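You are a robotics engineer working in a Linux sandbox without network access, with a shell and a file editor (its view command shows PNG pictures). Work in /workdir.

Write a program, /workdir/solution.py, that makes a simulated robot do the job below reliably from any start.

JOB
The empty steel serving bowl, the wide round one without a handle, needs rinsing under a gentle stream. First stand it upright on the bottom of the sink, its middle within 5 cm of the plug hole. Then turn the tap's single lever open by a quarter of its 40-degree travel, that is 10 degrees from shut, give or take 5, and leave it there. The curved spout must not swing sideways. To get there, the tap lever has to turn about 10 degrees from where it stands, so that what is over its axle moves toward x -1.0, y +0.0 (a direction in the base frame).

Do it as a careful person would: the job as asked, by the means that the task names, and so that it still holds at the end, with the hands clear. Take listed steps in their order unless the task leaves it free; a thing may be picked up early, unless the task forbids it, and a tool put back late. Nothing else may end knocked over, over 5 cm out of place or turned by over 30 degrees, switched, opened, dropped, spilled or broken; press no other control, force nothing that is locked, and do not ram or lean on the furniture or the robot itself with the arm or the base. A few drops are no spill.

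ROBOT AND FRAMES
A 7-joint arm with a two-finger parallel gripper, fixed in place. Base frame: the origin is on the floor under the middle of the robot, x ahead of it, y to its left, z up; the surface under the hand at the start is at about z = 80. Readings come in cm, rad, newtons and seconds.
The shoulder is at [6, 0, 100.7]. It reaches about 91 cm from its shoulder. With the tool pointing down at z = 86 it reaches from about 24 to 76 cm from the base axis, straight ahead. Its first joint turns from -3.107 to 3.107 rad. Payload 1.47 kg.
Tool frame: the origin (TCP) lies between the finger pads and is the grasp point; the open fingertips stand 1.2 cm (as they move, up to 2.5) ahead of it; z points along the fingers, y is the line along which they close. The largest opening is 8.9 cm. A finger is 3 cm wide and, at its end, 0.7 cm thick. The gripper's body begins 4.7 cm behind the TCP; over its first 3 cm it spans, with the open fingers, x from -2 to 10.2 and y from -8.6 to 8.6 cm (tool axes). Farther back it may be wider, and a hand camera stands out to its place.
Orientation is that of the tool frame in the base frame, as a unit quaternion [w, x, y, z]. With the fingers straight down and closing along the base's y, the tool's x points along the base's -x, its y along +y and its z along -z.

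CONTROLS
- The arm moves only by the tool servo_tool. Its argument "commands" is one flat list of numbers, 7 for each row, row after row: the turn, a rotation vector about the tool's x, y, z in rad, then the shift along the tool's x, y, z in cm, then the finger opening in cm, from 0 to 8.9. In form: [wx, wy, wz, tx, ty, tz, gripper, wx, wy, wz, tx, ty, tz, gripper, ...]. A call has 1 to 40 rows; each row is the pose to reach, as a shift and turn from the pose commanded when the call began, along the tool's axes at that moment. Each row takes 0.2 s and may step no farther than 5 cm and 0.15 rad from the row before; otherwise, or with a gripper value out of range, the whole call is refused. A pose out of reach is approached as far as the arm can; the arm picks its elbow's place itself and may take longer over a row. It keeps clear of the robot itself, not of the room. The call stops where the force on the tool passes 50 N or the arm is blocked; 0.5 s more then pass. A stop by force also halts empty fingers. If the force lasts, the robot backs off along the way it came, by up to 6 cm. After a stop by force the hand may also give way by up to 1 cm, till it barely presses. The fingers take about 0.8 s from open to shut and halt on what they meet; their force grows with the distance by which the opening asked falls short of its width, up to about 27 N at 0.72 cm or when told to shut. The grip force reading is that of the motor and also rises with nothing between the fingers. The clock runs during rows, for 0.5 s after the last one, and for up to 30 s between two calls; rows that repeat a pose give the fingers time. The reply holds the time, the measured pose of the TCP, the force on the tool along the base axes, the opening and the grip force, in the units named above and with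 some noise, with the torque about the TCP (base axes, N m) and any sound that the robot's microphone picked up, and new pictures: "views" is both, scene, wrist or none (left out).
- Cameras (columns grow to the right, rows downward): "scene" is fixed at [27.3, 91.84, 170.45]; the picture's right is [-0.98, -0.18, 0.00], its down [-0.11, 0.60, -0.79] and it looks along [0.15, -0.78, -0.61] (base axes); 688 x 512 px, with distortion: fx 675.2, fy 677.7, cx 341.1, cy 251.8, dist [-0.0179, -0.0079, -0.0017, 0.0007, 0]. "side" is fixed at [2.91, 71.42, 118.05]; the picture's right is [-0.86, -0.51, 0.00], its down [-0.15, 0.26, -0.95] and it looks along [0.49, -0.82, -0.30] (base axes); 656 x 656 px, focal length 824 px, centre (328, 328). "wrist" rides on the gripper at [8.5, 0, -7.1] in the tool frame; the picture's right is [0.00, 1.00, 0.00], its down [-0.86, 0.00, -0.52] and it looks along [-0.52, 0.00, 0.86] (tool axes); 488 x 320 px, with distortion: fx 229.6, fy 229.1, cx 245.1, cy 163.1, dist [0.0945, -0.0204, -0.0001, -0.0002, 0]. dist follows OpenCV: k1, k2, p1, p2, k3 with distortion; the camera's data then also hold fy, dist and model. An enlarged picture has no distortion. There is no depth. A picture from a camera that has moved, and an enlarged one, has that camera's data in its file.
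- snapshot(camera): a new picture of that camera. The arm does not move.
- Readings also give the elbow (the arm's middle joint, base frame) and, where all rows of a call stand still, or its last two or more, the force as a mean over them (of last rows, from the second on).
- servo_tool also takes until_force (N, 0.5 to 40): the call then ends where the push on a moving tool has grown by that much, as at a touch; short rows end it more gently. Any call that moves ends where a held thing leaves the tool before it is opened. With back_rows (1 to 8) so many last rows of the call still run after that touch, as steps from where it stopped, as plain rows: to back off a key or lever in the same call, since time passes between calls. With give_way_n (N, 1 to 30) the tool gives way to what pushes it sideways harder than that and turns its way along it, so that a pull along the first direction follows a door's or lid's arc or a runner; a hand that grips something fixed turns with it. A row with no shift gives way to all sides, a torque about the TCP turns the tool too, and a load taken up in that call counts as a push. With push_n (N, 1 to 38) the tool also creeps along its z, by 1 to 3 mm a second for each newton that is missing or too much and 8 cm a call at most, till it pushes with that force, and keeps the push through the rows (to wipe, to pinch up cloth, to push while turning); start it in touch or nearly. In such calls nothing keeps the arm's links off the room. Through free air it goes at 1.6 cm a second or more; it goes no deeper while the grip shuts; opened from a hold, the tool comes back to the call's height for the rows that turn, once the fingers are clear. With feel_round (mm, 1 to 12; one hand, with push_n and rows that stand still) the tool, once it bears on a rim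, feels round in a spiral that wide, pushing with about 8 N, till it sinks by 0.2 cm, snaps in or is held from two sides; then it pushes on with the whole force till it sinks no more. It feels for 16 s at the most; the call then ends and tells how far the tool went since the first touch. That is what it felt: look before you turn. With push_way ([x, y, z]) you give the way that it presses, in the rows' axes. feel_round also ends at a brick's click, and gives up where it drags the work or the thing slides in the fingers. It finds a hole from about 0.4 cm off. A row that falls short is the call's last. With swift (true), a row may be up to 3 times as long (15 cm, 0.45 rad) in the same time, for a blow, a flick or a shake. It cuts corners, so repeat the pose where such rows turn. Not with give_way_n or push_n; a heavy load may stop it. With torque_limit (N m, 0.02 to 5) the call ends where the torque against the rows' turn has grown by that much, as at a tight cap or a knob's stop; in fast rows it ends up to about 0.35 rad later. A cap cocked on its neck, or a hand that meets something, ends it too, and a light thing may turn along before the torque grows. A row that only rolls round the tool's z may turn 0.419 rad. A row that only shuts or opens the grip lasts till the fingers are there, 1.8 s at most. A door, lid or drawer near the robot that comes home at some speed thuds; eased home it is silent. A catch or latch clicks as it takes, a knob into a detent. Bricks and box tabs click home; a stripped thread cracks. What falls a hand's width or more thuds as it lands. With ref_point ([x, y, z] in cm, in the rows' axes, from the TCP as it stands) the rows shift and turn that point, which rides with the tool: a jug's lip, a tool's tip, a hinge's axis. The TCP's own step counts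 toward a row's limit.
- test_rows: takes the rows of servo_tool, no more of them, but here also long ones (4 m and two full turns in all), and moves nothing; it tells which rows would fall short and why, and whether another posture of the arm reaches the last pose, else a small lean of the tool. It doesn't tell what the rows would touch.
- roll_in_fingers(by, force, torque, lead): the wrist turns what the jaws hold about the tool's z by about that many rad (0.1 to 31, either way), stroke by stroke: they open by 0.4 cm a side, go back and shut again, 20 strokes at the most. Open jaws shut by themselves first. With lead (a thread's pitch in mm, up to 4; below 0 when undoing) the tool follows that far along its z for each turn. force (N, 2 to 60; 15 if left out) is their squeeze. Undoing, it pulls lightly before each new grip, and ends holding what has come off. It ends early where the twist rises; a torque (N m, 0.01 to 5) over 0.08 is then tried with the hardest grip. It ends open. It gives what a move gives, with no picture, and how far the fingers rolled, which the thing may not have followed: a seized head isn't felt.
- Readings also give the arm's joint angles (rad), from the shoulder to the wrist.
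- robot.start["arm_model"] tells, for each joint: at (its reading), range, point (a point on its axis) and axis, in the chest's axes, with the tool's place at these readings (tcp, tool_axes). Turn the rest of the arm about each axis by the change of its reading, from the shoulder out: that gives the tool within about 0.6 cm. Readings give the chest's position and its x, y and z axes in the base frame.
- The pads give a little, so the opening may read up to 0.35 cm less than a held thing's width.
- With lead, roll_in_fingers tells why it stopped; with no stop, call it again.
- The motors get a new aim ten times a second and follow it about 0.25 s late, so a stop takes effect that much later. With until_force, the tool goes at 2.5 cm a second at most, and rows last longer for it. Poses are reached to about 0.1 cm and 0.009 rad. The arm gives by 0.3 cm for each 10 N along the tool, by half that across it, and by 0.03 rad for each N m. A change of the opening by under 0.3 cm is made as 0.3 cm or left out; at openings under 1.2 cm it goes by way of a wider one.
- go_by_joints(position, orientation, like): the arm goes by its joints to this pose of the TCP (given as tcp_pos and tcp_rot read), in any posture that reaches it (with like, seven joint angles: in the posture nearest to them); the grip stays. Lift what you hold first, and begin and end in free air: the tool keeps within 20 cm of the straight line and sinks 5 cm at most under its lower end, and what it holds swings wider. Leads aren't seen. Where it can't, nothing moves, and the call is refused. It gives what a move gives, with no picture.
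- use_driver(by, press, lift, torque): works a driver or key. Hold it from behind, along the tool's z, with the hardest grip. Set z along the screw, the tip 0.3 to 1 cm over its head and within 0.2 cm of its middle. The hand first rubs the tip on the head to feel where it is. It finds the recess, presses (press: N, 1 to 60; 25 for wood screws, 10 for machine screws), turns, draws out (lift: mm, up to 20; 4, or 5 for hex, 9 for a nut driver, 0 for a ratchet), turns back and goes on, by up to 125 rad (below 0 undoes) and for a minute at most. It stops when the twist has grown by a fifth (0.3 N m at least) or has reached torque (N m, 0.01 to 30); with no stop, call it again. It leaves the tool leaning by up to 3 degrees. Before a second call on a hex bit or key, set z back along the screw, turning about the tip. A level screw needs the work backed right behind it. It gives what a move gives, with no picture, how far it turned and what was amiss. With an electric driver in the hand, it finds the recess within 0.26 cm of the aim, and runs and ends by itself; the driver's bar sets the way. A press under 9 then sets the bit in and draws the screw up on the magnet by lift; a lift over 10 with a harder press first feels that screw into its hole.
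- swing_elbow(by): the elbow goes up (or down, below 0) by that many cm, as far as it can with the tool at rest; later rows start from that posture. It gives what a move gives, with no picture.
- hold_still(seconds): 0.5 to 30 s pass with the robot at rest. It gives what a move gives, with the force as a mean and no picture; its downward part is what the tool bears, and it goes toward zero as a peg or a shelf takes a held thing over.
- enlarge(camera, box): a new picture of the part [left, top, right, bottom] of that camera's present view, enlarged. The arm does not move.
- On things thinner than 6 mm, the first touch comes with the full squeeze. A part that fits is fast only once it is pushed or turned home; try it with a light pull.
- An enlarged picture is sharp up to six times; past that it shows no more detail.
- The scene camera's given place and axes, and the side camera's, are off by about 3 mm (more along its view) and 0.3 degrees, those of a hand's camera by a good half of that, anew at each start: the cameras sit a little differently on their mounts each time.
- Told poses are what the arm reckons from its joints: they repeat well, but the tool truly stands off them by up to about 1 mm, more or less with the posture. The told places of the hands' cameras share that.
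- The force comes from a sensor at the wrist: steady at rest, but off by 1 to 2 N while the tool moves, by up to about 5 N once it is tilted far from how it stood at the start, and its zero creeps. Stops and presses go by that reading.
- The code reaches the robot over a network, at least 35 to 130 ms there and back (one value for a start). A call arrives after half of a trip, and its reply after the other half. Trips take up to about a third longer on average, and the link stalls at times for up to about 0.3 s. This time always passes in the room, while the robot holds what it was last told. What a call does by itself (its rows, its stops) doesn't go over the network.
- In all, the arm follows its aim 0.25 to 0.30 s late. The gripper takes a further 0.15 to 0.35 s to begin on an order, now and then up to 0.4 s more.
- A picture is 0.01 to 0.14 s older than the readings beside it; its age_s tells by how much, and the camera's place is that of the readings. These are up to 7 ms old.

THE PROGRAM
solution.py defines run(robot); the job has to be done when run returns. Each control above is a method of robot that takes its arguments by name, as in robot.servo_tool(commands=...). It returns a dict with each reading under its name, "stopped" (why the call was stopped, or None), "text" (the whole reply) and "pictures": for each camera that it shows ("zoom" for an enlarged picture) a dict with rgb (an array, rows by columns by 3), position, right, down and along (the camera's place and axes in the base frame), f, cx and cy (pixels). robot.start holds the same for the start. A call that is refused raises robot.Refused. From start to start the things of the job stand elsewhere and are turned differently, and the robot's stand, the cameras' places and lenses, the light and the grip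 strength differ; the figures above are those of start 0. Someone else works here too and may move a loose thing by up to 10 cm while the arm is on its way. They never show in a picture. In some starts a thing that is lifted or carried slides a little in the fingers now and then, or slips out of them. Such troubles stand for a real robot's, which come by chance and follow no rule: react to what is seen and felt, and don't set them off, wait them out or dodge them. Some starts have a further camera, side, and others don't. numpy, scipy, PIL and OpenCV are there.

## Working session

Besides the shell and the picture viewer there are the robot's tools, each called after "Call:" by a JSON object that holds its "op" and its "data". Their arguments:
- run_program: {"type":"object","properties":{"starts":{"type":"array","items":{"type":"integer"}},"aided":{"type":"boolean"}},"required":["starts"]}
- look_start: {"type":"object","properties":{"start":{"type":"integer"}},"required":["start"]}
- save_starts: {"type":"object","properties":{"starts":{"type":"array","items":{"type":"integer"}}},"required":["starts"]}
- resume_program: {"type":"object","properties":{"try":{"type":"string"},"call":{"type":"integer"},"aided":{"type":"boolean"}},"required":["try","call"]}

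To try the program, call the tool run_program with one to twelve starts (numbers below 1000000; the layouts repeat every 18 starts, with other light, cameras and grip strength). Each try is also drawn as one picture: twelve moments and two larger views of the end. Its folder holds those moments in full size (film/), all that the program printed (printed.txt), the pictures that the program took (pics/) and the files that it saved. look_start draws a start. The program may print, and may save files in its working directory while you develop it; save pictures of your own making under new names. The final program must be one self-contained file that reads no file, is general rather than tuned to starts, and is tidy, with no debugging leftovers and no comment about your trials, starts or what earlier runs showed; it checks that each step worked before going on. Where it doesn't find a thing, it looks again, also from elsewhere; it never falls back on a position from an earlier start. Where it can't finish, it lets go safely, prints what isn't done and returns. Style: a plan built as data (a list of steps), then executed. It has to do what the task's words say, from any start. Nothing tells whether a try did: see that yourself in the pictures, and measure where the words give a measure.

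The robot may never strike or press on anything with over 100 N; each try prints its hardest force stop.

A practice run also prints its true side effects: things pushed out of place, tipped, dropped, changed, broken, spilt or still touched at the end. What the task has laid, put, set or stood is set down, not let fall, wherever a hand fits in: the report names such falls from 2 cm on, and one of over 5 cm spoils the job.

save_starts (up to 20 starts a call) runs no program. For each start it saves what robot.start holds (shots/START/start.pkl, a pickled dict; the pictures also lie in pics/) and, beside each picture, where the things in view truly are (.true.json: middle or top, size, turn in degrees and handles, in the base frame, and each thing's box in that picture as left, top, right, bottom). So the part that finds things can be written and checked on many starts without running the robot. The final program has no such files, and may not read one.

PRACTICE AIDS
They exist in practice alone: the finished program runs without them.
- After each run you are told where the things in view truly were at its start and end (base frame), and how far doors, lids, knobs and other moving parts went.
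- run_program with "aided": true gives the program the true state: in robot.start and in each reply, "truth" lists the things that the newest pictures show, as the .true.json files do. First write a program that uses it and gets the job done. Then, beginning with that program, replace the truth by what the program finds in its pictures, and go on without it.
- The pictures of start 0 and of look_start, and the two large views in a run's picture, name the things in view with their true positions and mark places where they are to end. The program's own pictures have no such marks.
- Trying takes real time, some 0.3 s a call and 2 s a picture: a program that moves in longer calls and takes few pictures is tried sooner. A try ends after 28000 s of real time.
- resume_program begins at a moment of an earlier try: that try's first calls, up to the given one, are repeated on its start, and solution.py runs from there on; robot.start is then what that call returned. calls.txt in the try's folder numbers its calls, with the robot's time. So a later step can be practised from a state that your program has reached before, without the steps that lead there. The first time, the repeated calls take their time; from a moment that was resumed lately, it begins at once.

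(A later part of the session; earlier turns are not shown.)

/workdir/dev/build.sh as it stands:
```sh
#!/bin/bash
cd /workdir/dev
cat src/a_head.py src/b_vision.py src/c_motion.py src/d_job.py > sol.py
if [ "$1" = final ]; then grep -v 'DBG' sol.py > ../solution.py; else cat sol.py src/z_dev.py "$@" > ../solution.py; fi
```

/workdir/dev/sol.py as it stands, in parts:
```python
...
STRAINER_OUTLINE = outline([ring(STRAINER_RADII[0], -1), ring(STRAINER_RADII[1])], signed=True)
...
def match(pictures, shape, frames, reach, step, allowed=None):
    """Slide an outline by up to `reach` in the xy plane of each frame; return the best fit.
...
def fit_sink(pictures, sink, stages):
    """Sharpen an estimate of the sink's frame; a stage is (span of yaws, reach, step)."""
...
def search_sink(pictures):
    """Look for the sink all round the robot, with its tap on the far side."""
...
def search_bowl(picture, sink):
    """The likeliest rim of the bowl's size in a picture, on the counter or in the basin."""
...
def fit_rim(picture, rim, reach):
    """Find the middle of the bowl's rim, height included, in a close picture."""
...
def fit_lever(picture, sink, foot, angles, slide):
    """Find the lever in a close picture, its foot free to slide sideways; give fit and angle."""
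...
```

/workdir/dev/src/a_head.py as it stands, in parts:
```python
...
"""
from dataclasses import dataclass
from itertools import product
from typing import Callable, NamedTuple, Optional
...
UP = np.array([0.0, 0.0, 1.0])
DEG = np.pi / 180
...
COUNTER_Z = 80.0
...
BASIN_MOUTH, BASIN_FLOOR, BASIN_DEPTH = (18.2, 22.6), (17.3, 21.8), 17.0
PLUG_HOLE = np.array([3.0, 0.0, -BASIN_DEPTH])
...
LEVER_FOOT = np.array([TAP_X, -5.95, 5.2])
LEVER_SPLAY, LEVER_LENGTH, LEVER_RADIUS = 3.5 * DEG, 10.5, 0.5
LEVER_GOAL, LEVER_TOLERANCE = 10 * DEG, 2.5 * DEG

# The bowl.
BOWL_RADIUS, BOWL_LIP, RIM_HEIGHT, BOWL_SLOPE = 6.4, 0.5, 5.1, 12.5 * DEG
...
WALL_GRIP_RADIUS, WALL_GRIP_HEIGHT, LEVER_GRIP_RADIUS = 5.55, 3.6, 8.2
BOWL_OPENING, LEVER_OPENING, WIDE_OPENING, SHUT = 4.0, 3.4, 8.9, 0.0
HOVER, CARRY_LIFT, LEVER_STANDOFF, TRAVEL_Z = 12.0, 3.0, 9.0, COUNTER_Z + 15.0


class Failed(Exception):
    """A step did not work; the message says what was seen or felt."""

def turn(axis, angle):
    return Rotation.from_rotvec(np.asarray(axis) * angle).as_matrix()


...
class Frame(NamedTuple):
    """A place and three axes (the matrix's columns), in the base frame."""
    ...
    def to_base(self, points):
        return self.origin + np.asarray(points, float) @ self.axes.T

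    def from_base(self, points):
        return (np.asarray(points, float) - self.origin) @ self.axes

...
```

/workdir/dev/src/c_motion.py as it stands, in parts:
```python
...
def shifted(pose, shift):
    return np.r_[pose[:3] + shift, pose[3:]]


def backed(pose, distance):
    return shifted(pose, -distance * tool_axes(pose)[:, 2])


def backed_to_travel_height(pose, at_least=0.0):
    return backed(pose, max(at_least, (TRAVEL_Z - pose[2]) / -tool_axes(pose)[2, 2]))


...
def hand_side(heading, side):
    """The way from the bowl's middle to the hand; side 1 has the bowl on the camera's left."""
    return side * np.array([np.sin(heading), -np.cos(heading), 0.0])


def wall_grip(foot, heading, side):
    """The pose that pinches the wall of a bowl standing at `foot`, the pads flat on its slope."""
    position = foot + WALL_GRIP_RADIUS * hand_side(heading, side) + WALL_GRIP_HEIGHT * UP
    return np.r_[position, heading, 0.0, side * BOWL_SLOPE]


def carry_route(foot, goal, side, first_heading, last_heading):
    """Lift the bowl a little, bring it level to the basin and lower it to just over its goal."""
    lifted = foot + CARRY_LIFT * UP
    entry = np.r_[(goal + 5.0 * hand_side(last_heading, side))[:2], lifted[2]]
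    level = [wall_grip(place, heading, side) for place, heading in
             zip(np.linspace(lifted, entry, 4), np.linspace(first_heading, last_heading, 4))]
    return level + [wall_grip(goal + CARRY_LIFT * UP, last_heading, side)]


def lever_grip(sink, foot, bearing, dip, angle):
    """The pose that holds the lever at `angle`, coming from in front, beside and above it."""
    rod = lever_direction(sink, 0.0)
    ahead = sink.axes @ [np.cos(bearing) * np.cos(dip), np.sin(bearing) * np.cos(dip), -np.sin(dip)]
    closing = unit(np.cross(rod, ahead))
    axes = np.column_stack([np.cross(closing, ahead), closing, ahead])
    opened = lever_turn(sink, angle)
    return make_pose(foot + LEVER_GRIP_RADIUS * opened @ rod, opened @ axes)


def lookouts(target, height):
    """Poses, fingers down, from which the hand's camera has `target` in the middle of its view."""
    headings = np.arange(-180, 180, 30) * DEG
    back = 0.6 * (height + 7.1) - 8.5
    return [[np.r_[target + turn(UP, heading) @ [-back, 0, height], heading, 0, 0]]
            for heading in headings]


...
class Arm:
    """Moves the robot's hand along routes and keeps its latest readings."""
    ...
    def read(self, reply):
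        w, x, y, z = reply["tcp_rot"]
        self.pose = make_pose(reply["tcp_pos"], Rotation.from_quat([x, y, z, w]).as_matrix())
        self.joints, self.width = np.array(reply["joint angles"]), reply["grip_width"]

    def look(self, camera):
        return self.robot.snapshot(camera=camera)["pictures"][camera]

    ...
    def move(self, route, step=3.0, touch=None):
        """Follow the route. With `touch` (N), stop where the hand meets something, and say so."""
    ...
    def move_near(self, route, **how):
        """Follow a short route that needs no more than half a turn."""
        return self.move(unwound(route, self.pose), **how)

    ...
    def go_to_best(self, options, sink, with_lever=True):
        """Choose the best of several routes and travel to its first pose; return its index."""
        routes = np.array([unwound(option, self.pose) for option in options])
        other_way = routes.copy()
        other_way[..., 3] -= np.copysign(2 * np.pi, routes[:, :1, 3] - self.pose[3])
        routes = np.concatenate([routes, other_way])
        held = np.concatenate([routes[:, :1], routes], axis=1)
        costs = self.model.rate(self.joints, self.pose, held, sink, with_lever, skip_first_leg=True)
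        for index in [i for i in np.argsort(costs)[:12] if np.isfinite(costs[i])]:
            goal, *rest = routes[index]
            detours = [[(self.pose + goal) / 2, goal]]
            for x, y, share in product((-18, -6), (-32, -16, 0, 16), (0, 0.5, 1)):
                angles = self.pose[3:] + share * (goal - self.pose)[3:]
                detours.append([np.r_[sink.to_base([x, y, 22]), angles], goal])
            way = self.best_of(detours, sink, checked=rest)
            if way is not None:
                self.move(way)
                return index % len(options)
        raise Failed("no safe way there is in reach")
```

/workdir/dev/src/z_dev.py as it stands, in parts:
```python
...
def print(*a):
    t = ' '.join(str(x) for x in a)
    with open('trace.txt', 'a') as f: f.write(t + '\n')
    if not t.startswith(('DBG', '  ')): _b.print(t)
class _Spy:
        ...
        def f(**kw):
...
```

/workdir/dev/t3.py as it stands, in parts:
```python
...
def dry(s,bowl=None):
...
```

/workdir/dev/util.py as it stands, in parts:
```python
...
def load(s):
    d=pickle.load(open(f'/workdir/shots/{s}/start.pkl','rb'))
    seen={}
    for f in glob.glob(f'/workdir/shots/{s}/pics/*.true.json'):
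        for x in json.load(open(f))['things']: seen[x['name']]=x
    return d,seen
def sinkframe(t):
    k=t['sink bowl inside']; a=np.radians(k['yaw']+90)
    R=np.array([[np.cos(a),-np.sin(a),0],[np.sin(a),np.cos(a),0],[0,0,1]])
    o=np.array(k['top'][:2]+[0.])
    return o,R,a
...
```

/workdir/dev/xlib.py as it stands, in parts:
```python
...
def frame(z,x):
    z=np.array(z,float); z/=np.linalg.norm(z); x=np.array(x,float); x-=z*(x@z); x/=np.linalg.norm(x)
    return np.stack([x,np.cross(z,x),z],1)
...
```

```bash
cd /workdir/dev && cat src/d_job.py src/z_dev.py; cat t3.py; cat summ.py
```

```text
# ---------------------------------------------------------------- the steps

class Job:
    """What is known so far, and one method for each step. A step that fails raises Failed."""

    def __init__(self, robot):
        self.robot, self.arm = robot, Arm(robot)
        self.sink = self.plug_hole = None
        self.bowl = self.side = self.turn_in_carry = None
        self.lever_foot = self.lever_angle = self.lever_way = self.lever_view = None
        self.shortfall = 0.0
        self.holding = None
        self.close_in = False

    # The sink

    def sink_views(self):
        """The first pictures, then new ones with the hand drawn in and swung to either side."""
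        yield [self.robot.start["pictures"][camera] for camera in ("scene", "wrist")]
        start = self.arm.pose
        bearing = np.arctan2(start[1], start[0])
        for swing in np.array([0, -25, -50, -25, 0, 25, 50]) * DEG:
            place = turn(UP, bearing + swing) @ [32.0, 0.0, COUNTER_Z + 34]
            self.arm.move_near([np.r_[place, start[3] + swing, 0, 0]])
            yield [self.arm.look("scene"), self.arm.look("wrist")]

    def find_sink(self):
        for pictures in self.sink_views():
            found = search_sink(pictures)
            if found.score > 0.5:
                self.sink = found.frame
                return
        raise Failed("no sink is in view")

    def views_of(self, target, heights):
        """Pictures by the hand's camera: from where it is, then from over the target."""
        yield self.arm.look("wrist")
        for height in heights:
            self.withdraw()
            self.arm.opening = WIDE_OPENING
            self.arm.go_to_best(lookouts(target, height), self.sink)
            yield self.arm.look("wrist")

    def find_plug_hole(self):
        expected = Frame(self.sink.to_base(PLUG_HOLE))
        for picture in self.views_of(expected.origin, (45, 36)):
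            hole = match([picture], STRAINER_OUTLINE, [expected], 4.0, 0.12)
            sink = fit_sink([picture], self.sink, [(1.6 * DEG, 2.0, 0.25), (0.6 * DEG, 0.5, 0.12)])
            apart = np.linalg.norm(sink.frame.to_base(PLUG_HOLE) - hole.frame.origin)
            print("DBG hole", hole.score, sink.score, apart)
            if hole.score > 0.35 and apart < 1.0:
                self.sink, self.plug_hole = sink.frame, hole.frame.origin
                return
        raise Failed("the plug hole is not in view")

    # The bowl

    def bowl_views(self):
        yield [self.arm.look("scene"), self.arm.look("wrist")]
        self.arm.opening = WIDE_OPENING
        for x, y, z in ((-5, -40, 0), (0, 0, -10), (12, -45, 0), (-10, 38, 0)):
            try:
                self.arm.go_to_best(lookouts(self.sink.to_base([x, y, z]), 28), self.sink)
            except Failed:
                continue
            yield [self.arm.look("scene"), self.arm.look("wrist")]

    def find_bowl(self):
        for pictures in self.bowl_views():
            rims = [rim for picture in pictures for rim in search_bowl(picture, self.sink)]
            print("DBG rims", [(round(r.score, 2), r.frame.origin.round(1)) for r in rims])
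            rim = max(rims, key=lambda found: found.score)
            if rim.score > 0.5:
                self.bowl = rim.frame.origin - RIM_HEIGHT * UP
                return
        raise Failed("no upright bowl is in view")

    def see_bowl(self, near, reach, picture=None):
        """The place of the bowl's foot, if the hand's camera shows it upright about there."""
        rim = fit_rim(picture or self.arm.look("wrist"), near + RIM_HEIGHT * UP, reach)
        foot = rim.frame.origin - RIM_HEIGHT * UP
        print("DBG see", round(rim.score, 2), foot.round(2), (foot - near).round(2))
        return foot if rim.score > 0.42 and abs(foot[2] - near[2]) < 1.7 else None

    def reach_for_bowl(self):
        choices = list(product((-1, 1), np.arange(-180, 180, 30) * DEG + self.sink.yaw + 15 * DEG,
                               np.arange(-120, 121, 30) * DEG))
        options = []
        for side, heading, change in choices:
            grip = wall_grip(self.bowl, heading, side)
            options.append([backed_to_travel_height(grip, HOVER), grip,
                            *carry_route(self.bowl, self.plug_hole, side, heading, heading + change)])
        self.arm.opening = BOWL_OPENING
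        self.side, heading, self.turn_in_carry = choices[self.arm.go_to_best(options, self.sink)]
        print("DBG choice", self.side, (heading - self.sink.yaw) / DEG, self.turn_in_carry / DEG)
        self.close_in = True
        for distance, leeway in ((HOVER, 3.0), (HOVER / 2, 1.0)):
            self.arm.move_near([backed(wall_grip(self.bowl, heading, self.side), distance)])
            seen = self.see_bowl(self.bowl, leeway + 0.5)
            if seen is None or np.linalg.norm((seen - self.bowl)[:2]) > leeway:
                raise Failed("the bowl is no longer where it was seen")
            self.bowl = seen
        if self.arm.move_near([wall_grip(self.bowl, heading, self.side)], step=0.5, touch=6.0):
            raise Failed("the fingers met something on their way down")

    def has_bowl(self):
        return 0.25 < self.arm.width < 1.8

    def check_hold(self):
        if not self.has_bowl():
            raise Failed(f"the bowl is not between the fingers ({self.arm.width} cm)")

    def grasp_bowl(self):
        self.see_bowl(self.bowl, 1.5)  # DBG
        self.arm.grip(SHUT)
        self.holding = "bowl"
        self.check_hold()

    def carry_bowl(self):
        heading = self.arm.pose[3]
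        route = carry_route(self.bowl, self.plug_hole, self.side, heading, heading + self.turn_in_carry)
        for leg in (route[:1], route[1:-1], route[-1:]):
            self.arm.move_near(leg, step=2.5)
            self.check_hold()
            self.see_bowl(self.arm.pose[:3] - wall_grip(np.zeros(3), self.arm.pose[3], self.side)[:3], 2.0)  # DBG

    def lower_until_it_stands(self, surface):
        """Lower the bowl until the surface at this height bears it."""
        standing = surface + WALL_GRIP_HEIGHT
        for _ in range(3):
            below = shifted(self.arm.pose, (standing - 1.2 - self.arm.pose[2]) * UP)
            if not self.arm.move([below], step=0.3, touch=5.0):
                break
            if self.arm.pose[2] < standing + 2.5:
                return
        raise Failed("the bowl did not come to stand at the height of the surface")

    def set_bowl_down(self):
        self.lower_until_it_stands(self.plug_hole[2])
        self.let_go()
        self.arm.move([backed(self.arm.pose, HOVER)])

    def check_bowl(self):
        for picture in self.views_of(self.plug_hole, (34, 42)):
            seen = self.see_bowl(self.plug_hole, 12.0, picture)
            if seen is not None:
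                self.bowl = seen
                off = np.linalg.norm((seen - self.plug_hole)[:2])
                if off > 3.5:
                    raise Failed(f"the bowl stands {off:.1f} cm from the plug hole")
                print(f"The bowl stands upright, {off:.1f} cm from the plug hole.")
                return
        raise Failed("the bowl is not seen standing in the sink")

    # The lever

    def lever_picture(self):
        picture = self.arm.look("wrist")
        return picture

    def find_lever(self):
        self.withdraw()
        foot = self.sink.to_base(LEVER_FOOT)
        ways = list(product(np.array([38, 45, 52]) * DEG, np.array([28, 35, 42]) * DEG))
        self.arm.opening = LEVER_OPENING
        for standoff in (LEVER_STANDOFF, LEVER_STANDOFF + 4, LEVER_STANDOFF - 2):
            options = []
            for way in ways:
                shut, opened = (lever_grip(self.sink, foot, *way, a) for a in (0, LEVER_GOAL))
                options.append([backed(shut, standoff), shut, opened])
            self.lever_way = ways.pop(self.arm.go_to_best(options, self.sink, with_lever=False))
            self.lever_view = self.arm.pose
            picture = self.lever_picture()
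            found, angle = fit_lever(picture, self.sink, foot, np.arange(-3, 41) * DEG, 1.0)
            print("DBG lever", np.array(self.lever_way) / DEG, round(found.score, 2), angle / DEG, (found.frame.origin - foot).round(2))
            if abs(angle) <= 3 * DEG:
                found, angle = fit_lever(picture, self.sink, foot, [0.0], 1.0)
                print("DBG lever0", round(found.score, 2), (found.frame.origin - foot).round(2))
            if found.score > 0.3:
                self.lever_foot, self.lever_angle = found.frame.origin, angle
                return
        raise Failed("the tap's lever is not in view")

    def lever_pose(self, angle):
        return lever_grip(self.sink, self.lever_foot, *self.lever_way, angle)

    def turn_lever(self):
        grip = self.lever_pose(self.lever_angle)
        self.close_in = True
        self.arm.move_near([backed(grip, 5.0)])
        if self.arm.move_near([grip], step=0.5, touch=6.0):
            raise Failed("the fingers met something on their way to the lever")
        self.arm.grip(SHUT)
        self.holding = "lever"
        if not 0.5 < self.arm.width < 1.8:
            raise Failed(f"the lever is not between the fingers ({self.arm.width} cm)")
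        angles = np.linspace(self.lever_angle, LEVER_GOAL + self.shortfall, 9)[1:]
        self.arm.move_near([self.lever_pose(angle) for angle in angles], step=0.2)
        self.let_go()
        self.arm.move([backed(self.arm.pose, 6.0)], step=1.5)

    def check_lever(self):
        self.arm.move_near([self.lever_view])
        found, angle = fit_lever(self.lever_picture(), self.sink, self.lever_foot,
                                 np.arange(-3, 41, 0.5) * DEG, 0.0)
        print("DBG leverchk", round(found.score, 2), angle / DEG)
        if found.score < 0.25:
            raise Failed("the lever is not in view")
        self.lever_angle = angle
        if abs(angle - LEVER_GOAL) > LEVER_TOLERANCE:
            raise Failed(f"the lever stands at {angle / DEG:.1f} degrees")
        print(f"The lever stands at {angle / DEG:.1f} degrees.")

    def clear_hand(self):
        self.withdraw()
        self.arm.opening = WIDE_OPENING
        self.arm.go_to_best(lookouts(self.plug_hole, 36), self.sink)

    # Getting clear

    def let_go(self):
        self.arm.grip(LEVER_OPENING if self.holding == "lever" else BOWL_OPENING)
        self.holding = None

    def withdraw(self):
        """Back the open fingers out along their own line, up to the height for travel."""
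        if self.close_in:
            self.arm.move([backed_to_travel_height(self.arm.pose, 4.0)])
            self.close_in = False

    def make_safe(self):
        """Set down or let go of what the hand holds, and withdraw."""
        if self.holding == "bowl" and self.has_bowl():
            pose = self.arm.pose
            foot = pose[:3] - wall_grip(np.zeros(3), pose[3], self.side)[:3]
            if np.all(np.abs(self.sink.from_base(foot)[:2]) < np.subtract(BASIN_FLOOR, BOWL_RADIUS)):
                self.lower_until_it_stands(self.plug_hole[2])
            else:
                self.arm.move([shifted(pose, (self.bowl - foot) * [1, 1, 0])])
                self.lower_until_it_stands(self.bowl[2])
        if self.holding:
            self.let_go()
        self.withdraw()


# ---------------------------------------------------------------- the plan

@dataclass(frozen=True)
class Step:
    name: str
    action: Callable[[Job], None]
    on_failure: Optional[str] = None


PLAN = [
    Step("find the sink", Job.find_sink),
    Step("find the plug hole", Job.find_plug_hole),
    Step("find the bowl", Job.find_bowl),
    Step("reach for the bowl", Job.reach_for_bowl, on_failure="find the bowl"),
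    Step("grasp the bowl", Job.grasp_bowl, on_failure="find the bowl"),
    Step("carry the bowl into the sink", Job.carry_bowl, on_failure="find the bowl"),
    Step("set the bowl down", Job.set_bowl_down, on_failure="find the bowl"),
    Step("check the bowl", Job.check_bowl, on_failure="find the bowl"),
    Step("find the lever", Job.find_lever),
    Step("turn the lever", Job.turn_lever, on_failure="find the lever"),
    Step("check the lever", Job.check_lever, on_failure="turn the lever"),
    Step("clear the hand", Job.clear_hand),
    Step("check the bowl again", Job.check_bowl),
]
MAX_FAILURES = 10


def execute(plan, job):
    """Run the steps in order, going back where one fails; return those that are not done."""
    names = [step.name for step in plan]
    index = failures = 0
    while index < len(plan):
        step = plan[index]
        try:
            step.action(job)
            index += 1
        except (Failed, job.robot.Refused) as reason:
            print(f"Could not {step.name}: {reason}")
            failures += 1
            job.make_safe()
            if step.on_failure is None or failures > MAX_FAILURES:
                break
            index = names.index(step.on_failure)
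    return names[index:]


def run(robot):
    left = execute(PLAN, Job(robot))
    print("Not done: " + "; ".join(left) + "." if left else "The job is done.")


import pickle as _pk, time as _tm
import builtins as _b
def print(*a):
    t = ' '.join(str(x) for x in a)
    with open('trace.txt', 'a') as f: f.write(t + '\n')
    if not t.startswith(('DBG', '  ')): _b.print(t)
class _Spy:
    def __init__(s, r): s._r = r; s.start = r.start; s.Refused = r.Refused; s.log = [('start', {}, r.start)]; s.n = 0
    def __getattr__(s, name):
        def f(**kw):
            s.n += 1
            r = getattr(s._r, name)(**kw); s.log.append((name, kw, r))
            if name == 'test_rows':
                if 'every row' not in r['text']: print('   TEST', r['text'][:400])
            elif 'tcp_pos' in r:
                print('  ', s.n, name[:5], len(kw.get('commands', [])) // 7, 't', r['t'], r['tcp_pos'], 'F', r['ft_force'], 'T', r['wrist_torque'], 'w', r['grip_width'], r['finger_force'], 'q', np.round(r['joint angles'], 1).tolist(), r['stopped'] or '', [l for l in r['text'].split('\n') if 'sound' in l or 'hear' in l] or '')
            elif 'truth' in r:
                print('  ', s.n, 'TRUE', [(t['name'][-5:], t['centre'], t.get('tilt', t.get('now'))) for t in r['truth'] if t['name'] in ('steel serving bowl', 'tap lever')])
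            return r
        return f
_run = run
def run(robot):
    s = _Spy(robot)
    try: _run(s)
    finally: _pk.dump(s.log, open('log.pkl', 'wb'))
# offline dry run of the route choice with a kinematic stand-in for the robot
import sys,time
from util import load,sinkframe
from sol import *
np.set_printoptions(suppress=True,precision=2,linewidth=190)
class Fake:
    class Refused(Exception): pass
    def __init__(s,d,S):
        s.start=d; s.m=ArmModel(d); s.q=np.array([d['joint angles']]); s.S=S; s.mingap=99; s.rows=0; s.slack=9
    def test_rows(s,commands): return {'text':'every row is in reach'}
    def servo_tool(s,commands,**k):
        _,_,p,R=s.m.forward(s.q); p,R=p[0],R[0]
        for r in np.reshape(commands,(-1,7)):
            pose=make_pose(p+R@r[3:6],R@Rotation.from_rotvec(r[:3]).as_matrix())
            s.q,e=s.m.track(s.q,pose[None]); s.rows+=1
            s.mingap=min(s.mingap,s.m.gaps(s.q,s.S,False)[0,1:].min()); s.slack=min(s.slack,s.m.slack(s.q).min())
        _,_,p,R=s.m.forward(s.q); x,y,z,w=Rotation.from_matrix(R[0]).as_quat()
        return {'tcp_pos':p[0],'tcp_rot':[w,x,y,z],'joint angles':s.q[0],'grip_width':.8,'stopped':None}
    def snapshot(s,camera): return {'pictures':{camera:s.start['pictures'][camera]}}
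    def rep(s,n):
        print('  %s gap %.1f sl %.2f rows %d'%(n,s.mingap,s.slack,s.rows),end=''); s.mingap=99; s.rows=0; s.slack=9
import builtins,sol
sol.print=lambda *a: builtins.print(' ',np.array(a[1:],float).round(),end='') if 'choice' in a[0] else None
def dry(s,bowl=None):
    d,t=load(s); o,R,a=sinkframe(t); S=Frame(o+[0,0,80],R); f=Fake(d,S); j=Job(f); j.sink=S; j.plug_hole=S.to_base(PLUG_HOLE)
    j.bowl=np.array(t['steel serving bowl']['centre'])*[1,1,0]+[0,0,80] if bowl is None else S.to_base(bowl); j.see_bowl=lambda near,*a:near
    t0=time.time(); print(s,bowl or '',end='')
    try:
        j.reach_for_bowl(); f.rep('pick'); j.carry_bowl(); f.rep('carry'); j.arm.move([shifted(j.arm.pose,-3*UP)])
        sol.fit_lever=lambda p,s,foot,a,sl:(Match(1,Frame(foot)),0.)
        j.find_lever(); print(' ',np.array(j.lever_way)/DEG,end=''); j.turn_lever(); f.rep('lever'); j.clear_hand(); f.rep('clear'); print(S.from_base(j.arm.pose[:3]).round(),end='')
    except Failed as e: print(' FAILED',e,end='')
    print(' t %.1f'%(time.time()-t0))
if __name__=='__main__':
    for s in map(int,sys.argv[1:]): dry(s)
import sys,re,glob,pickle,numpy as np
for d in sorted(sum([glob.glob('/workdir/runs/%s*'%a) for a in sys.argv[1:]],[])):
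    T=open(d+'/trace.txt').read(); L=pickle.load(open(d+'/log.pkl','rb'))
    see=re.findall(r'DBG see (\S+) \[.*?\] \[(.*?)\]',T)
    held=[(r['grip_width'],np.linalg.norm(r['ft_force'])) for n,k,r in L if n=='servo_tool' and k['commands'][-1]==0]
    tilt=[t.get('tilt') for n,k,r in L for t in r.get('truth',[]) if t['name'].endswith('serving bowl') and n=='snapshot']
    print(d.split('/')[-1],'hole',[round(float(x),2) for x in re.findall(r'DBG hole (\S+) (\S+) (\S+)',T)[-1]],'see',' '.join('%s/%.1f'%(a,np.linalg.norm(np.array(b.split(),float))) for a,b in see))
    print('      w',' '.join('%.2f/%.0f'%h for h in held),'tilt',max(tilt or [0]),'lever',re.findall(r'DBG lever(?:0|chk) (\S+)',T),re.findall(r'DBG lever \[.*?\] \S+ (\S+)',T),'tests',T.count('TEST'))
```

View /workdir/start0/pics/000_scene.png

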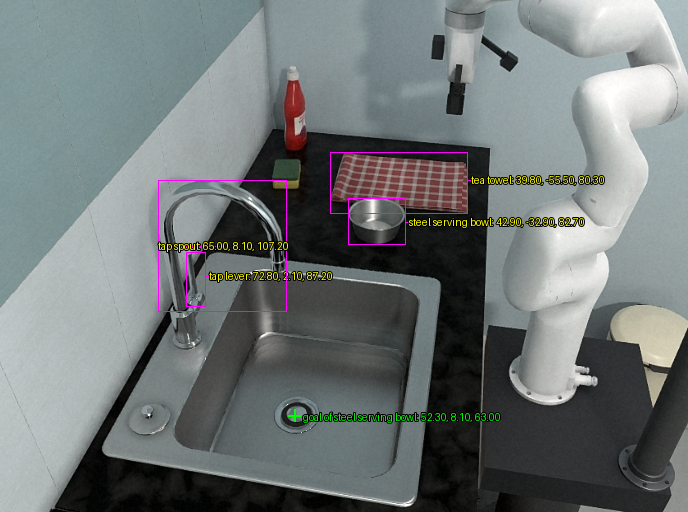

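```bash
cd /workdir/dev && cat util.py && python3 - <<'E'
from util import *
import numpy as np
for s in range(18):
    d,t=load(s); o,R,a=sinkframe(t)
    out=[]
    for n,v in t.items():
        c=v.get('centre') or v.get('top')
        if c is None: continue
        p=(np.array(c)-o)@R
        if n in('tap lever',) or 'sink' in n or 'spout' in n or 'plug' in n: continue
        out.append('%s(%.0f,%.0f,%.0f)%s'%(n,p[0],p[1],p[2],np.round(v.get('size',[])).astype(int).tolist()))
    print(s,' '.join(out))
E
```

```text
import pickle,json,glob,numpy as np,cv2
def load(s):
    d=pickle.load(open(f'/workdir/shots/{s}/start.pkl','rb'))
    seen={}
    for f in glob.glob(f'/workdir/shots/{s}/pics/*.true.json'):
        for x in json.load(open(f))['things']: seen[x['name']]=x
    return d,seen
def sinkframe(t):
    k=t['sink bowl inside']; a=np.radians(k['yaw']+90)
    R=np.array([[np.cos(a),-np.sin(a),0],[np.sin(a),np.cos(a),0],[0,0,1]])
    o=np.array(k['top'][:2]+[0.])
    return o,R,a
def proj(p,X):
    d=np.asarray(X,float)-np.asarray(p['position'])
    z=d@np.asarray(p['along']); zz=np.maximum(z,1e-3)
    x=d@np.asarray(p['right'])/zz; y=d@np.asarray(p['down'])/zz
    k=p.get('dist'); r2=x*x+y*y
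    if k is not None:
        k1,k2,p1,p2,k3=k; r2c=np.minimum(r2,3)
        g=1+k1*r2c+k2*r2c**2+k3*r2c**3
        x,y=x*g+2*p1*x*y+p2*(r2+2*x*x),y*g+p1*(r2+2*y*y)+2*p2*x*y
    u=p['f']*x+p['cx']; v=p.get('fy',p['f'])*y+p['cy']
    u=np.where((z>1)&(r2<3),u,-1e4)
    return np.stack([u,v],-1)
def sample(p,X):
    uv=proj(p,X).astype(np.float32)
    im=cv2.remap(p['rgb'],uv[...,0],uv[...,1],cv2.INTER_CUBIC)
    h,w=p['rgb'].shape[:2]
    ok=(uv[...,0]>0)&(uv[...,0]<w-1)&(uv[...,1]>0)&(uv[...,1]<h-1)
    return im,ok
def loadpic(f):
    p=json.load(open(f[:-4]+'.json')); p['rgb']=cv2.imread(f)[...,::-1].copy()
    for k in('position','right','down','along'): p[k]=np.array(p[k],float)
    return p
0 steel serving bowl(-6,-41,83)[13, 13, 6] tea towel(-10,-64,80)[]
1 steel serving bowl(-23,-35,83)[13, 13, 6] tea towel(-10,-64,80)[] sponge(20,-60,82)[]
2 steel serving bowl(-24,-34,83)[13, 13, 6] tea towel(-10,-64,80)[]
3 steel serving bowl(-3,-37,83)[13, 13, 6]
4 steel serving bowl(-25,-36,83)[13, 13, 6] tea towel(-10,-64,80)[]
5 steel serving bowl(-17,-34,83)[13, 13, 6]
6 steel serving bowl(-20,-34,83)[13, 13, 6] steel tumbler(-11,47,85)[8, 8, 9]
7 steel serving bowl(-17,-38,83)[13, 13, 6]
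8 steel serving bowl(0,-35,83)[13, 13, 6]
9 steel serving bowl(-13,-38,83)[13, 13, 6]
10 steel serving bowl(16,-40,83)[13, 13, 6]
11 steel serving bowl(-13,-38,83)[13, 13, 6]
12 steel serving bowl(-15,-42,83)[13, 13, 6] tea towel(-10,-64,80)[]
13 steel serving bowl(0,-37,83)[13, 13, 6]
14 steel serving bowl(3,-40,83)[13, 13, 6]
15 steel serving bowl(-24,-37,83)[13, 13, 6]
16 steel serving bowl(-7,-40,83)[13, 13, 6]
17 steel serving bowl(19,-39,83)[13, 13, 6]
```

```bash
cd /workdir/dev && cp -r src src_v1 && python3 - <<'E'
import re
p='src/a_head.py'; s=open(p).read()
s=s.replace("from dataclasses import dataclass\n","from collections import Counter\n")
s=s.replace("LEVER_GOAL, LEVER_TOLERANCE = 10 * DEG, 2.5 * DEG\n",
"LEVER_GOAL, LEVER_TOLERANCE, LEVER_ANGLES = 10 * DEG, 3 * DEG, np.arange(-5, 41, 0.5) * DEG\n")
s=s.replace("HOVER, CARRY_LIFT, LEVER_STANDOFF, TRAVEL_Z = 12.0, 3.0, 9.0, COUNTER_Z + 15.0\n",
"HOVER, CARRY_LIFT, LEVER_STANDOFF, TRAVEL_Z = 12.0, 3.0, 9.0, COUNTER_Z + 15.0\nGRIP_PLAY = 0.8 * DEG  # The pads and the arm give by this much before the lever follows.\n")
open(p,'w').write(s)
E
cat > src/d_job.py <<'E'
# ---------------------------------------------------------------- the steps

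class Job:
    """What is known so far, and one method for each step. A step that fails raises Failed."""

    def __init__(self, robot):
        self.robot, self.arm = robot, Arm(robot)
        self.sink = self.plug_hole = None
        self.bowl = self.side = self.turn_in_carry = None
        self.lever_foot = self.lever_angle = self.lever_way = None
        self.lever_ways = list(product(np.array([38, 45, 52]) * DEG, np.array([28, 35, 42]) * DEG))
        self.blocked_sides = []
        self.holding = None
        self.close_in = False

    # The sink

    def sink_views(self):
        """The first pictures, then new ones with the hand drawn in and swung to either side."""
        yield [self.robot.start["pictures"][camera] for camera in ("scene", "wrist")]
        start = self.arm.pose
        bearing = np.arctan2(start[1], start[0])
        for swing in np.array([0, -25, -50, -25, 0, 25, 50]) * DEG:
            place = turn(UP, bearing + swing) @ [32.0, 0.0, COUNTER_Z + 34]
            self.arm.move_near([np.r_[place, start[3] + swing, 0, 0]])
            yield [self.arm.look("scene"), self.arm.look("wrist")]

    def find_sink(self):
        for pictures in self.sink_views():
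            found = search_sink(pictures)
            if found.score > 0.5:
                self.sink = found.frame
                return
        raise Failed("no sink is in view")

    def hover_over(self, target, height):
        self.withdraw()
        self.arm.opening = WIDE_OPENING
        self.arm.go_to_best(lookouts(target, height), self.sink)

    def wrist_views(self, stations):
        """Pictures by the hand's camera: from where it is, then from each (target, height)."""
        yield self.arm.look("wrist")
        for target, height in stations:
            with suppress(OutOfReach):
                self.hover_over(target, height)
                yield self.arm.look("wrist")

    def find_plug_hole(self):
        expected = Frame(self.sink.to_base(PLUG_HOLE))
        for picture in self.wrist_views(product([expected.origin], (45, 36, 52))):
            hole = match([picture], STRAINER_OUTLINE, [expected], 4.0, 0.12)
            sink = fit_sink([picture], self.sink, [(1.6 * DEG, 2.0, 0.25), (0.6 * DEG, 0.5, 0.12)])
            apart = np.linalg.norm(sink.frame.to_base(PLUG_HOLE) - hole.frame.origin)
            print("DBG hole", hole.score, sink.score, apart)
            if hole.score > 0.35 and apart < 1.0:
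                self.sink, self.plug_hole = sink.frame, hole.frame.origin
                return
        raise Failed("the plug hole is not in view")

    # The bowl

    def find_bowl(self):
        places = self.sink.to_base([(-8, -38, 0), (0, 0, -10), (12, -45, 0), (-10, 38, 0)])
        for wrist in self.wrist_views(product(places, [28])):
            rims = search_bowl(wrist, self.sink) + search_bowl(self.arm.look("scene"), self.sink)
            print("DBG rims", [(round(r.score, 2), r.frame.origin.round(1)) for r in rims])
            rim = max(rims, key=lambda found: found.score)
            if rim.score > 0.52:
                self.bowl = rim.frame.origin - RIM_HEIGHT * UP
                return
        raise Failed("no upright bowl is in view")

    def see_bowl(self, picture, near, reach, least_score=0.42):
        """The place of the bowl's foot, if this close picture shows it upright about there."""
        rim = fit_rim(picture, near + RIM_HEIGHT * UP, reach)
        foot = rim.frame.origin - RIM_HEIGHT * UP
        print("DBG see", round(rim.score, 2), foot.round(2), (foot - near).round(2))
        return foot if rim.score > least_score and abs(foot[2] - near[2]) < 1.7 else None

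    def follow_bowl(self, leeway, least_score=0.42):
        """Make sure that the bowl still stands within `leeway` of its place, and update that."""
        seen = self.see_bowl(self.arm.look("wrist"), self.bowl, leeway + 0.5, least_score)
        if seen is None or np.linalg.norm((seen - self.bowl)[:2]) > leeway:
            raise Failed("the bowl is no longer where it was seen")
        self.bowl = np.r_[seen[:2], self.bowl[2]]

    def reach_for_bowl(self):
        """Choose a grip that also serves for the carry, and lower the fingers over the wall."""
        headings = self.sink.yaw + np.arange(-165, 180, 30) * DEG
        choices = [(side, heading, change) for side, heading, change
                   in product((-1, 1), headings, np.arange(-120, 121, 30) * DEG)
                   if all(hand_side(heading, side) @ way < 0.8 for way in self.blocked_sides)]
        options = []
        for side, heading, change in choices:
            grip = wall_grip(self.bowl, heading, side)
            carry = carry_route(self.bowl, self.plug_hole, side, heading, change)
            options.append([backed_to_travel_height(grip, HOVER), grip, *carry])
        self.withdraw()
        self.arm.opening = BOWL_OPENING
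        self.side, heading, self.turn_in_carry = choices[self.arm.go_to_best(options, self.sink)]
        print("DBG choice", self.side, (heading - self.sink.yaw) / DEG, self.turn_in_carry / DEG)
        self.close_in = True
        for distance, leeway in ((HOVER, 3.0), (HOVER / 2, 1.0)):
            self.arm.move_near([backed(wall_grip(self.bowl, heading, self.side), distance)])
            self.follow_bowl(leeway)
        if self.arm.move_near([wall_grip(self.bowl, heading, self.side)], step=0.5, touch=6.0):
            self.blocked_sides = [*self.blocked_sides[-1:], hand_side(heading, self.side)]
            raise Failed("the fingers met something on their way down")

    def has_bowl(self):
        return 0.2 < self.arm.width < 1.8

    def check_hold(self):
        if not self.has_bowl():
            raise Failed(f"the bowl is not between the fingers (opening {self.arm.width} cm)")

    def grasp_bowl(self):
        self.follow_bowl(1.2, least_score=0.26)
        self.holding = "bowl"
        self.arm.grip(SHUT)
        self.check_hold()

    def carry_bowl(self):
        lift, *across, descent = carry_route(self.bowl, self.plug_hole, self.side,
                                             self.arm.pose[3], self.turn_in_carry)
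        for leg in ([lift], across, [descent]):
            self.arm.move_near(leg, step=2.5)
            self.check_hold()

    def lower_until_it_stands(self, surface):
        """Lower the bowl until the surface at this height bears it."""
        standing = surface + WALL_GRIP_HEIGHT
        for _ in range(3):
            below = shifted(self.arm.pose, (standing - 1.2 - self.arm.pose[2]) * UP)
            if not self.arm.move([below], step=0.3, touch=5.0):
                break
            if self.arm.pose[2] < standing + 2.5:
                return
        raise Failed("the bowl did not come to stand at the height of the surface")

    def set_bowl_down(self):
        self.lower_until_it_stands(self.plug_hole[2])
        self.let_go()
        self.arm.move([backed(self.arm.pose, HOVER)])

    def check_bowl(self):
        for picture in self.wrist_views(product([self.plug_hole], (34, 42))):
            seen = self.see_bowl(picture, self.plug_hole, 12.0)
            if seen is not None:
                off = np.linalg.norm((seen - self.plug_hole)[:2])
                if off > 3.5:
                    raise Failed(f"the bowl stands {off:.1f} cm from the plug hole")
                print(f"The bowl stands upright, {off:.1f} cm from the plug hole.")
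                return
        raise Failed("the bowl is not seen standing in the sink")

    # The lever

    def go_to_lever(self):
        """Line the fingers up with the lever, from a direction that has not been tried yet."""
        self.withdraw()
        foot = self.sink.to_base(LEVER_FOOT)
        options = []
        for way in self.lever_ways:
            shut, opened = (lever_grip(self.sink, foot, *way, angle) for angle in (0, LEVER_GOAL))
            options.append([backed(shut, LEVER_STANDOFF), shut, opened])
        self.arm.opening = LEVER_OPENING
        choice = self.arm.go_to_best(options, self.sink, with_lever=False)
        self.lever_way = self.lever_ways.pop(choice)
        self.close_in = True

    def see_lever(self, foot, slide):
        """Look along the fingers' way, from several distances; give the picture and the angle."""
        shut = lever_grip(self.sink, self.sink.to_base(LEVER_FOOT), *self.lever_way, 0.0)
        for change in (0, -2, 3):
            self.arm.move_near([backed(shut, LEVER_STANDOFF + change)])
            picture = self.arm.look("wrist")
            found, angle = fit_lever(picture, self.sink, foot, LEVER_ANGLES, slide)
            print("DBG lever", np.array(self.lever_way) / DEG, round(found.score, 2), angle / DEG, (found.frame.origin - foot).round(2))
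            if found.score > 0.25:
                return picture, angle
        raise Failed("the tap's lever is not in view")

    def find_lever(self):
        """Locate the lever. One that is untouched and looks shut is taken to rest on its stop."""
        foot = self.sink.to_base(LEVER_FOOT)
        picture, angle = self.see_lever(foot, 1.0)
        shut = self.lever_angle is None and angle < 4.5 * DEG
        self.lever_angle = 0.0 if shut else angle
        self.lever_foot = fit_lever(picture, self.sink, foot, [self.lever_angle], 1.0)[0].frame.origin
        print("DBG lever0", (self.lever_foot - foot).round(2))

    def lever_pose(self, angle):
        return lever_grip(self.sink, self.lever_foot, *self.lever_way, angle)

    def turn_lever(self):
        grip = self.lever_pose(self.lever_angle)
        self.arm.move_near([backed(grip, 5.0)])
        if self.arm.move_near([grip], step=0.5, touch=6.0):
            raise Failed("the fingers met something on their way to the lever")
        self.holding = "lever"
        self.arm.grip(SHUT)
        if not 0.5 < self.arm.width < 1.8:
            raise Failed(f"the lever is not between the fingers (opening {self.arm.width} cm)")
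        aim = LEVER_GOAL + np.copysign(GRIP_PLAY, LEVER_GOAL - self.lever_angle)
        arc = [self.lever_pose(angle) for angle in np.linspace(self.lever_angle, aim, 9)[1:]]
        self.arm.move_near(arc, step=0.2)
        self.let_go()
        self.arm.move([backed(self.arm.pose, 6.0)], step=1.5)

    def measure_lever(self):
        _, self.lever_angle = self.see_lever(self.lever_foot, 0.0)
        print(f"The lever stands {self.lever_angle / DEG:.1f} degrees open.")

    def check_lever(self):
        if abs(self.lever_angle - LEVER_GOAL) > LEVER_TOLERANCE:
            raise Failed("that is too far from a quarter of its travel")

    # Getting clear

    def clear_hand(self):
        self.hover_over(self.plug_hole, 36)

    def let_go(self):
        self.arm.grip(LEVER_OPENING if self.holding == "lever" else BOWL_OPENING)
        self.holding = None

    def withdraw(self):
        """Back the open fingers out along their own line, up to the height for travel."""
        if self.close_in:
            self.arm.move([backed_to_travel_height(self.arm.pose, 4.0)])
            self.close_in = False

    def put_bowl_away(self):
        """Stand the held bowl in the basin if it hangs over that, else where it was taken."""
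        pose = self.arm.pose
        foot = pose[:3] - wall_grip(np.zeros(3), pose[3], self.side)[:3]
        if np.all(np.abs(self.sink.from_base(foot)[:2]) < np.subtract(BASIN_FLOOR, BOWL_RADIUS)):
            self.lower_until_it_stands(self.plug_hole[2])
        else:
            self.arm.move([shifted(pose, (self.bowl - foot) * [1, 1, 0])])
            self.lower_until_it_stands(self.bowl[2])

    def make_safe(self):
        """Set down or let go of what the hand holds, and withdraw."""
        if self.holding == "bowl":
            self.arm.grip(SHUT)
            if self.has_bowl():
                with suppress(Failed, self.robot.Refused):
                    self.put_bowl_away()
        if self.holding:
            self.let_go()
        with suppress(Failed, self.robot.Refused):
            self.withdraw()


# ---------------------------------------------------------------- the plan

class Step(NamedTuple):
    """If the action fails, the plan goes on at `on_failure`, until it has failed `tries` times."""
    name: str
    action: Callable[[Job], None]
    on_failure: Optional[str] = None
    tries: int = 1


PLAN = [
    Step("find the sink", Job.find_sink),
    Step("find the plug hole", Job.find_plug_hole),
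    Step("find the bowl", Job.find_bowl, "find the bowl", 2),
    Step("reach for the bowl", Job.reach_for_bowl, "find the bowl", 8),
    Step("grasp the bowl", Job.grasp_bowl, "find the bowl", 6),
    Step("carry the bowl into the sink", Job.carry_bowl, "find the bowl", 6),
    Step("set the bowl down", Job.set_bowl_down, "find the bowl", 4),
    Step("check the bowl's place", Job.check_bowl, "find the bowl", 4),
    Step("go to the lever", Job.go_to_lever),
    Step("find the lever", Job.find_lever, "go to the lever", 3),
    Step("turn the lever", Job.turn_lever, "go to the lever", 3),
    Step("measure the lever's angle", Job.measure_lever, "go to the lever", 2),
    Step("accept the lever's angle", Job.check_lever, "turn the lever", 4),
    Step("clear the hand", Job.clear_hand, "clear the hand", 2),
    Step("check the bowl's place again", Job.check_bowl),
]


def execute(plan, job):
    """Run the steps in order, going back where one fails; return those that are not done."""
    names = [step.name for step in plan]
    failures, index = Counter(), 0
    while index < len(plan):
        step = plan[index]
        try:
            step.action(job)
            index += 1
        except (Failed, job.robot.Refused) as reason:
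            print(f"Could not {step.name}: {reason}.")
            job.make_safe()
            failures[step.name] += 1
            if failures[step.name] == step.tries:
                break
            index = names.index(step.on_failure)
    return names[index:]


def run(robot):
    left = execute(PLAN, Job(robot))
    print("Not done: " + "; ".join(left) + "." if left else "The job is done.")
E
python3 - <<'E'
p='/workdir/dev/src/a_head.py'; s=open(p).read()
s=s.replace("from collections import Counter\n","from collections import Counter\nfrom contextlib import suppress\n")
s=s.replace('''def turn(axis, angle):''','''class OutOfReach(Failed):
    """No safe way to a pose was found, and the arm has not moved."""


def turn(axis, angle):''')
open(p,'w').write(s)
p='/workdir/dev/src/c_motion.py'; s=open(p).read()
s=s.replace('raise Failed("no safe way there is in reach")','raise OutOfReach("no safe way there is in reach")')
old=s[s.index("def carry_route"):s.index("def lever_grip")]
new='''def carry_route(foot, goal, side, heading, change):
    """Lift the bowl a little, bring it level to the basin and lower it to just over its goal.

    The hand's heading turns by `change` on the level part.
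    """
    lifted, last_heading = foot + CARRY_LIFT * UP, heading + change
    entry = np.r_[(goal + 5.0 * hand_side(last_heading, side))[:2], lifted[2]]
    level = [wall_grip(lifted + share * (entry - lifted), heading + share * change, side)
             for share in np.linspace(0, 1, 4)]
    return level + [wall_grip(goal + CARRY_LIFT * UP, last_heading, side)]


'''
s=s.replace(old,new)
open(p,'w').write(s)
E
grep -h "DBG see" ../runs/00[56]_*/trace.txt | awk '{print $NF}' | tr -d ']' | sort -n | awk 'NR==1{print} {l=$0} END{print l}'; nproc
```

```text
-1.35
1.45
2
```

```bash
cd /workdir/dev && ./build.sh && cat > t4.py <<'E'
import sys,glob,pickle
from sol import *
np.set_printoptions(suppress=True,precision=2,linewidth=190)
E={}
for d in sorted(sum([glob.glob('/workdir/runs/%s*'%a) for a in sys.argv[1:]],[])):
    L=pickle.load(open(d+'/log.pkl','rb')); pos=None; op=None
    for n,k,r in L:
        if n=='servo_tool': pos=r['tcp_pos']; op=k['commands'][-1]
        if n=='snapshot' and k['camera']=='wrist' and op==4.0:
            b=[t for t in r.get('truth',[]) if t['name'].endswith('serving bowl')]
            if not b or b[0]['centre'][2]<80: continue
            foot=np.r_[b[0]['centre'][:2],80.]
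            p=r['pictures']['wrist']; f=fit_rim(p,foot+RIM_HEIGHT*UP,1.5)
            e=f.frame.origin-RIM_HEIGHT*UP-foot
            ray=f.frame.origin-p['position']; e2=e-ray*e[2]/ray[2]
            E.setdefault(int(round((pos[2]-83.6)/6)),[]).append(np.r_[f.score,np.linalg.norm(e[:2]),e[2],np.linalg.norm(e2[:2])])
for k,v in sorted(E.items()):
    v=np.array(v); print(k,len(v),'mean',v.mean(0),'min',v.min(0),'max',v.max(0))
E
python3 t4.py 005_ 006_
```

```text
0 24 mean [ 0.45  0.23 -0.14  0.36] min [ 0.38  0.04 -0.8   0.1 ] max [0.5  0.73 0.4  1.04]
1 29 mean [0.6  0.36 0.18 0.3 ] min [ 0.37  0.06 -0.4   0.  ] max [0.71 2.06 0.6  2.46]
2 34 mean [0.71 0.29 0.2  0.22] min [ 0.54  0.04 -0.4   0.01] max [0.8  0.61 0.65 0.41]
```

```bash
cd /workdir/dev && sed -i 's/self.follow_bowl(1.2, least_score=0.26)/self.follow_bowl(1.4, least_score=0.26)/' src/d_job.py && ./build.sh && python3 - <<'E'
s=open('t3.py').read()
s=s.replace("j.see_bowl=lambda near,*a:near","j.see_bowl=lambda p,near,*a:near")
s=s.replace("j.find_lever(); print","j.go_to_lever(); j.find_lever(); print")
s=s.replace("j.arm.move([shifted(j.arm.pose,-3*UP)])","j.arm.move([shifted(j.arm.pose,-3*UP)]); j.arm.move([backed(j.arm.pose,HOVER)])")
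open('t3.py','w').write(s)
E
cat > t5.py <<'E'
import sys
from t3 import *
for s in map(int,sys.argv[1:]):
    d,t=load(s); o,R,a=sinkframe(t); b=(np.array(t['steel serving bowl']['centre'])-o)@R
    for k in range(6):
        p=b[:2]+10*np.array([np.cos(k*np.pi/3+.3),np.sin(k*np.pi/3+.3)])
        p=[round(float(np.clip(p[0],-27,23))),round(float(min(p[1],-27))),0]
        dry(s,p)
    for p in ([3,0,-17],[-9,-13,-17],[9,-13,-17],[-9,10,-17],[9,10,-17]): dry(s,p)
E
export OMP_NUM_THREADS=1 OPENBLAS_NUM_THREADS=1
(timeout 550 python3 t5.py 0 1 2 3 4 5 6 7 8 > o1.txt &  timeout 550 python3 t5.py 9 10 11 12 13 14 15 16 17 > o2.txt; wait); cat o1.txt o2.txt | wc -l; cat o1.txt o2.txt | grep FAILED; head -12 o1.txt
```

```text
198
0 [-9, -13, -17] FAILED no safe way there is in reach t 0.3
0 [-9, 10, -17] FAILED no safe way there is in reach t 0.3
1 [-9, -13, -17] FAILED no safe way there is in reach t 0.3
1 [-9, 10, -17] FAILED no safe way there is in reach t 0.3
2 [-9, -13, -17] FAILED no safe way there is in reach t 0.3
2 [-9, 10, -17] FAILED no safe way there is in reach t 0.3
3 [-9, -13, -17] FAILED no safe way there is in reach t 0.3
3 [-9, 10, -17] FAILED no safe way there is in reach t 0.3
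4 [-9, -13, -17] FAILED no safe way there is in reach t 0.3
4 [-9, 10, -17] FAILED no safe way there is in reach t 0.3
5 [-9, -13, -17] FAILED no safe way there is in reach t 0.3
5 [-9, 10, -17] FAILED no safe way there is in reach t 0.3
6 [-9, -13, -17] FAILED no safe way there is in reach t 0.3
7 [-9, -13, -17] FAILED no safe way there is in reach t 0.3
7 [-9, 10, -17] FAILED no safe way there is in reach t 0.3
8 [-9, -13, -17] FAILED no safe way there is in reach t 0.3
8 [-9, 10, -17] FAILED no safe way there is in reach t 0.3
9 [-9, -13, -17] FAILED no safe way there is in reach t 0.3
9 [-9, 10, -17] FAILED no safe way there is in reach t 0.3
10 [-9, -13, -17] FAILED no safe way there is in reach t 0.3
11 [-9, -13, -17] FAILED no safe way there is in reach t 0.3
12 [-9, -13, -17] FAILED no safe way there is in reach t 0.3
13 [-9, -13, -17] FAILED no safe way there is in reach t 0.3
13 [-9, 10, -17] FAILED no safe way there is in reach t 0.3
14 [-9, -13, -17] FAILED no safe way there is in reach t 0.3
15 [-9, -13, -17] FAILED no safe way there is in reach t 0.3
16 [-9, -13, -17] FAILED no safe way there is in reach t 0.3
16 [-9, 10, -17] FAILED no safe way there is in reach t 0.3
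17 [-9, -13, -17] FAILED no safe way there is in reach t 0.3
0 [3, -38, 0]  [-1. 75. 60.]  pick gap 4.2 sl 0.85 rows 30  carry gap 5.7 sl 0.54 rows 22  [45. 28.]  lever gap 3.7 sl 0.55 rows 78  clear gap 8.5 sl 1.02 rows 25[  3. -17.  19.] t 0.6
0 [-4, -31, 0]  [ -1. 105.  30.]  pick gap 4.2 sl 0.64 rows 33  carry gap 5.7 sl 0.52 rows 22  [45. 28.]  lever gap 3.7 sl 0.55 rows 76  clear gap 8.5 sl 1.02 rows 25[  3. -17.  19.] t 0.5
0 [-14, -34, 0]  [ -1. 135.   0.]  pick gap 4.2 sl 0.69 rows 37  carry gap 5.7 sl 0.49 rows 25  [45. 28.]  lever gap 3.7 sl 0.55 rows 77  clear gap 8.5 sl 1.02 rows 25[  3. -17.  19.] t 0.6
0 [-16, -44, 0]  [ -1. 135.  30.]  pick gap 4.2 sl 0.99 rows 37  carry gap 5.4 sl 0.71 rows 28  [45. 28.]  lever gap 3.7 sl 0.77 rows 70  clear gap 8.5 sl 1.02 rows 25[  3. -17.  19.] t 0.6
0 [-9, -51, 0]  [-1. 75. 60.]  pick gap 4.2 sl 0.93 rows 29  carry gap 5.7 sl 0.50 rows 28  [45. 28.]  lever gap 3.7 sl 0.55 rows 77  clear gap 8.5 sl 1.02 rows 25[  3. -17.  19.] t 0.6
0 [1, -48, 0]  [-1. 75. 60.]  pick gap 4.2 sl 1.00 rows 29  carry gap 5.7 sl 0.54 rows 28  [45. 28.]  lever gap 3.7 sl 0.55 rows 76  clear gap 8.5 sl 1.02 rows 25[  3. -17.  19.] t 0.6
0 [3, 0, -17]  [ -1. 165. -30.]  pick gap 4.2 sl 0.78 rows 46  carry gap 4.7 sl 0.56 rows 10  [45. 28.]  lever gap 3.7 sl 0.54 rows 78  clear gap 8.5 sl 1.02 rows 25[  3. -17.  19.] t 0.5
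0 [-9, -13, -17] FAILED no safe way there is in reach t 0.3
0 [9, -13, -17]  [   1. -105.  -30.]  pick gap 2.2 sl 0.61 rows 60  carry gap 3.5 sl 0.65 rows 14  [45. 28.]  lever gap 1.2 sl 0.68 rows 77  clear gap 8.5 sl 0.95 rows 21[  3. -17.  19.] t 0.6
0 [-9, 10, -17] FAILED no safe way there is in reach t 0.3
0 [9, 10, -17]  [  1. -75. -60.]  pick gap 2.7 sl 0.70 rows 65  carry gap 2.4 sl 0.68 rows 14  [45. 28.]  lever gap 3.7 sl 0.56 rows 87  clear gap 8.5 sl 1.01 rows 21[  3. -17.  19.] t 0.6
1 [-13, -32, 0]  [  -1. -165.  -30.]  pick gap 4.2 sl 0.49 rows 50  carry gap 5.4 sl 0.69 rows 23  [45. 28.]  lever gap 3.7 sl 0.77 rows 72  clear gap 8.5 sl 0.93 rows 25[  3. -17.  19.] t 0.6
```

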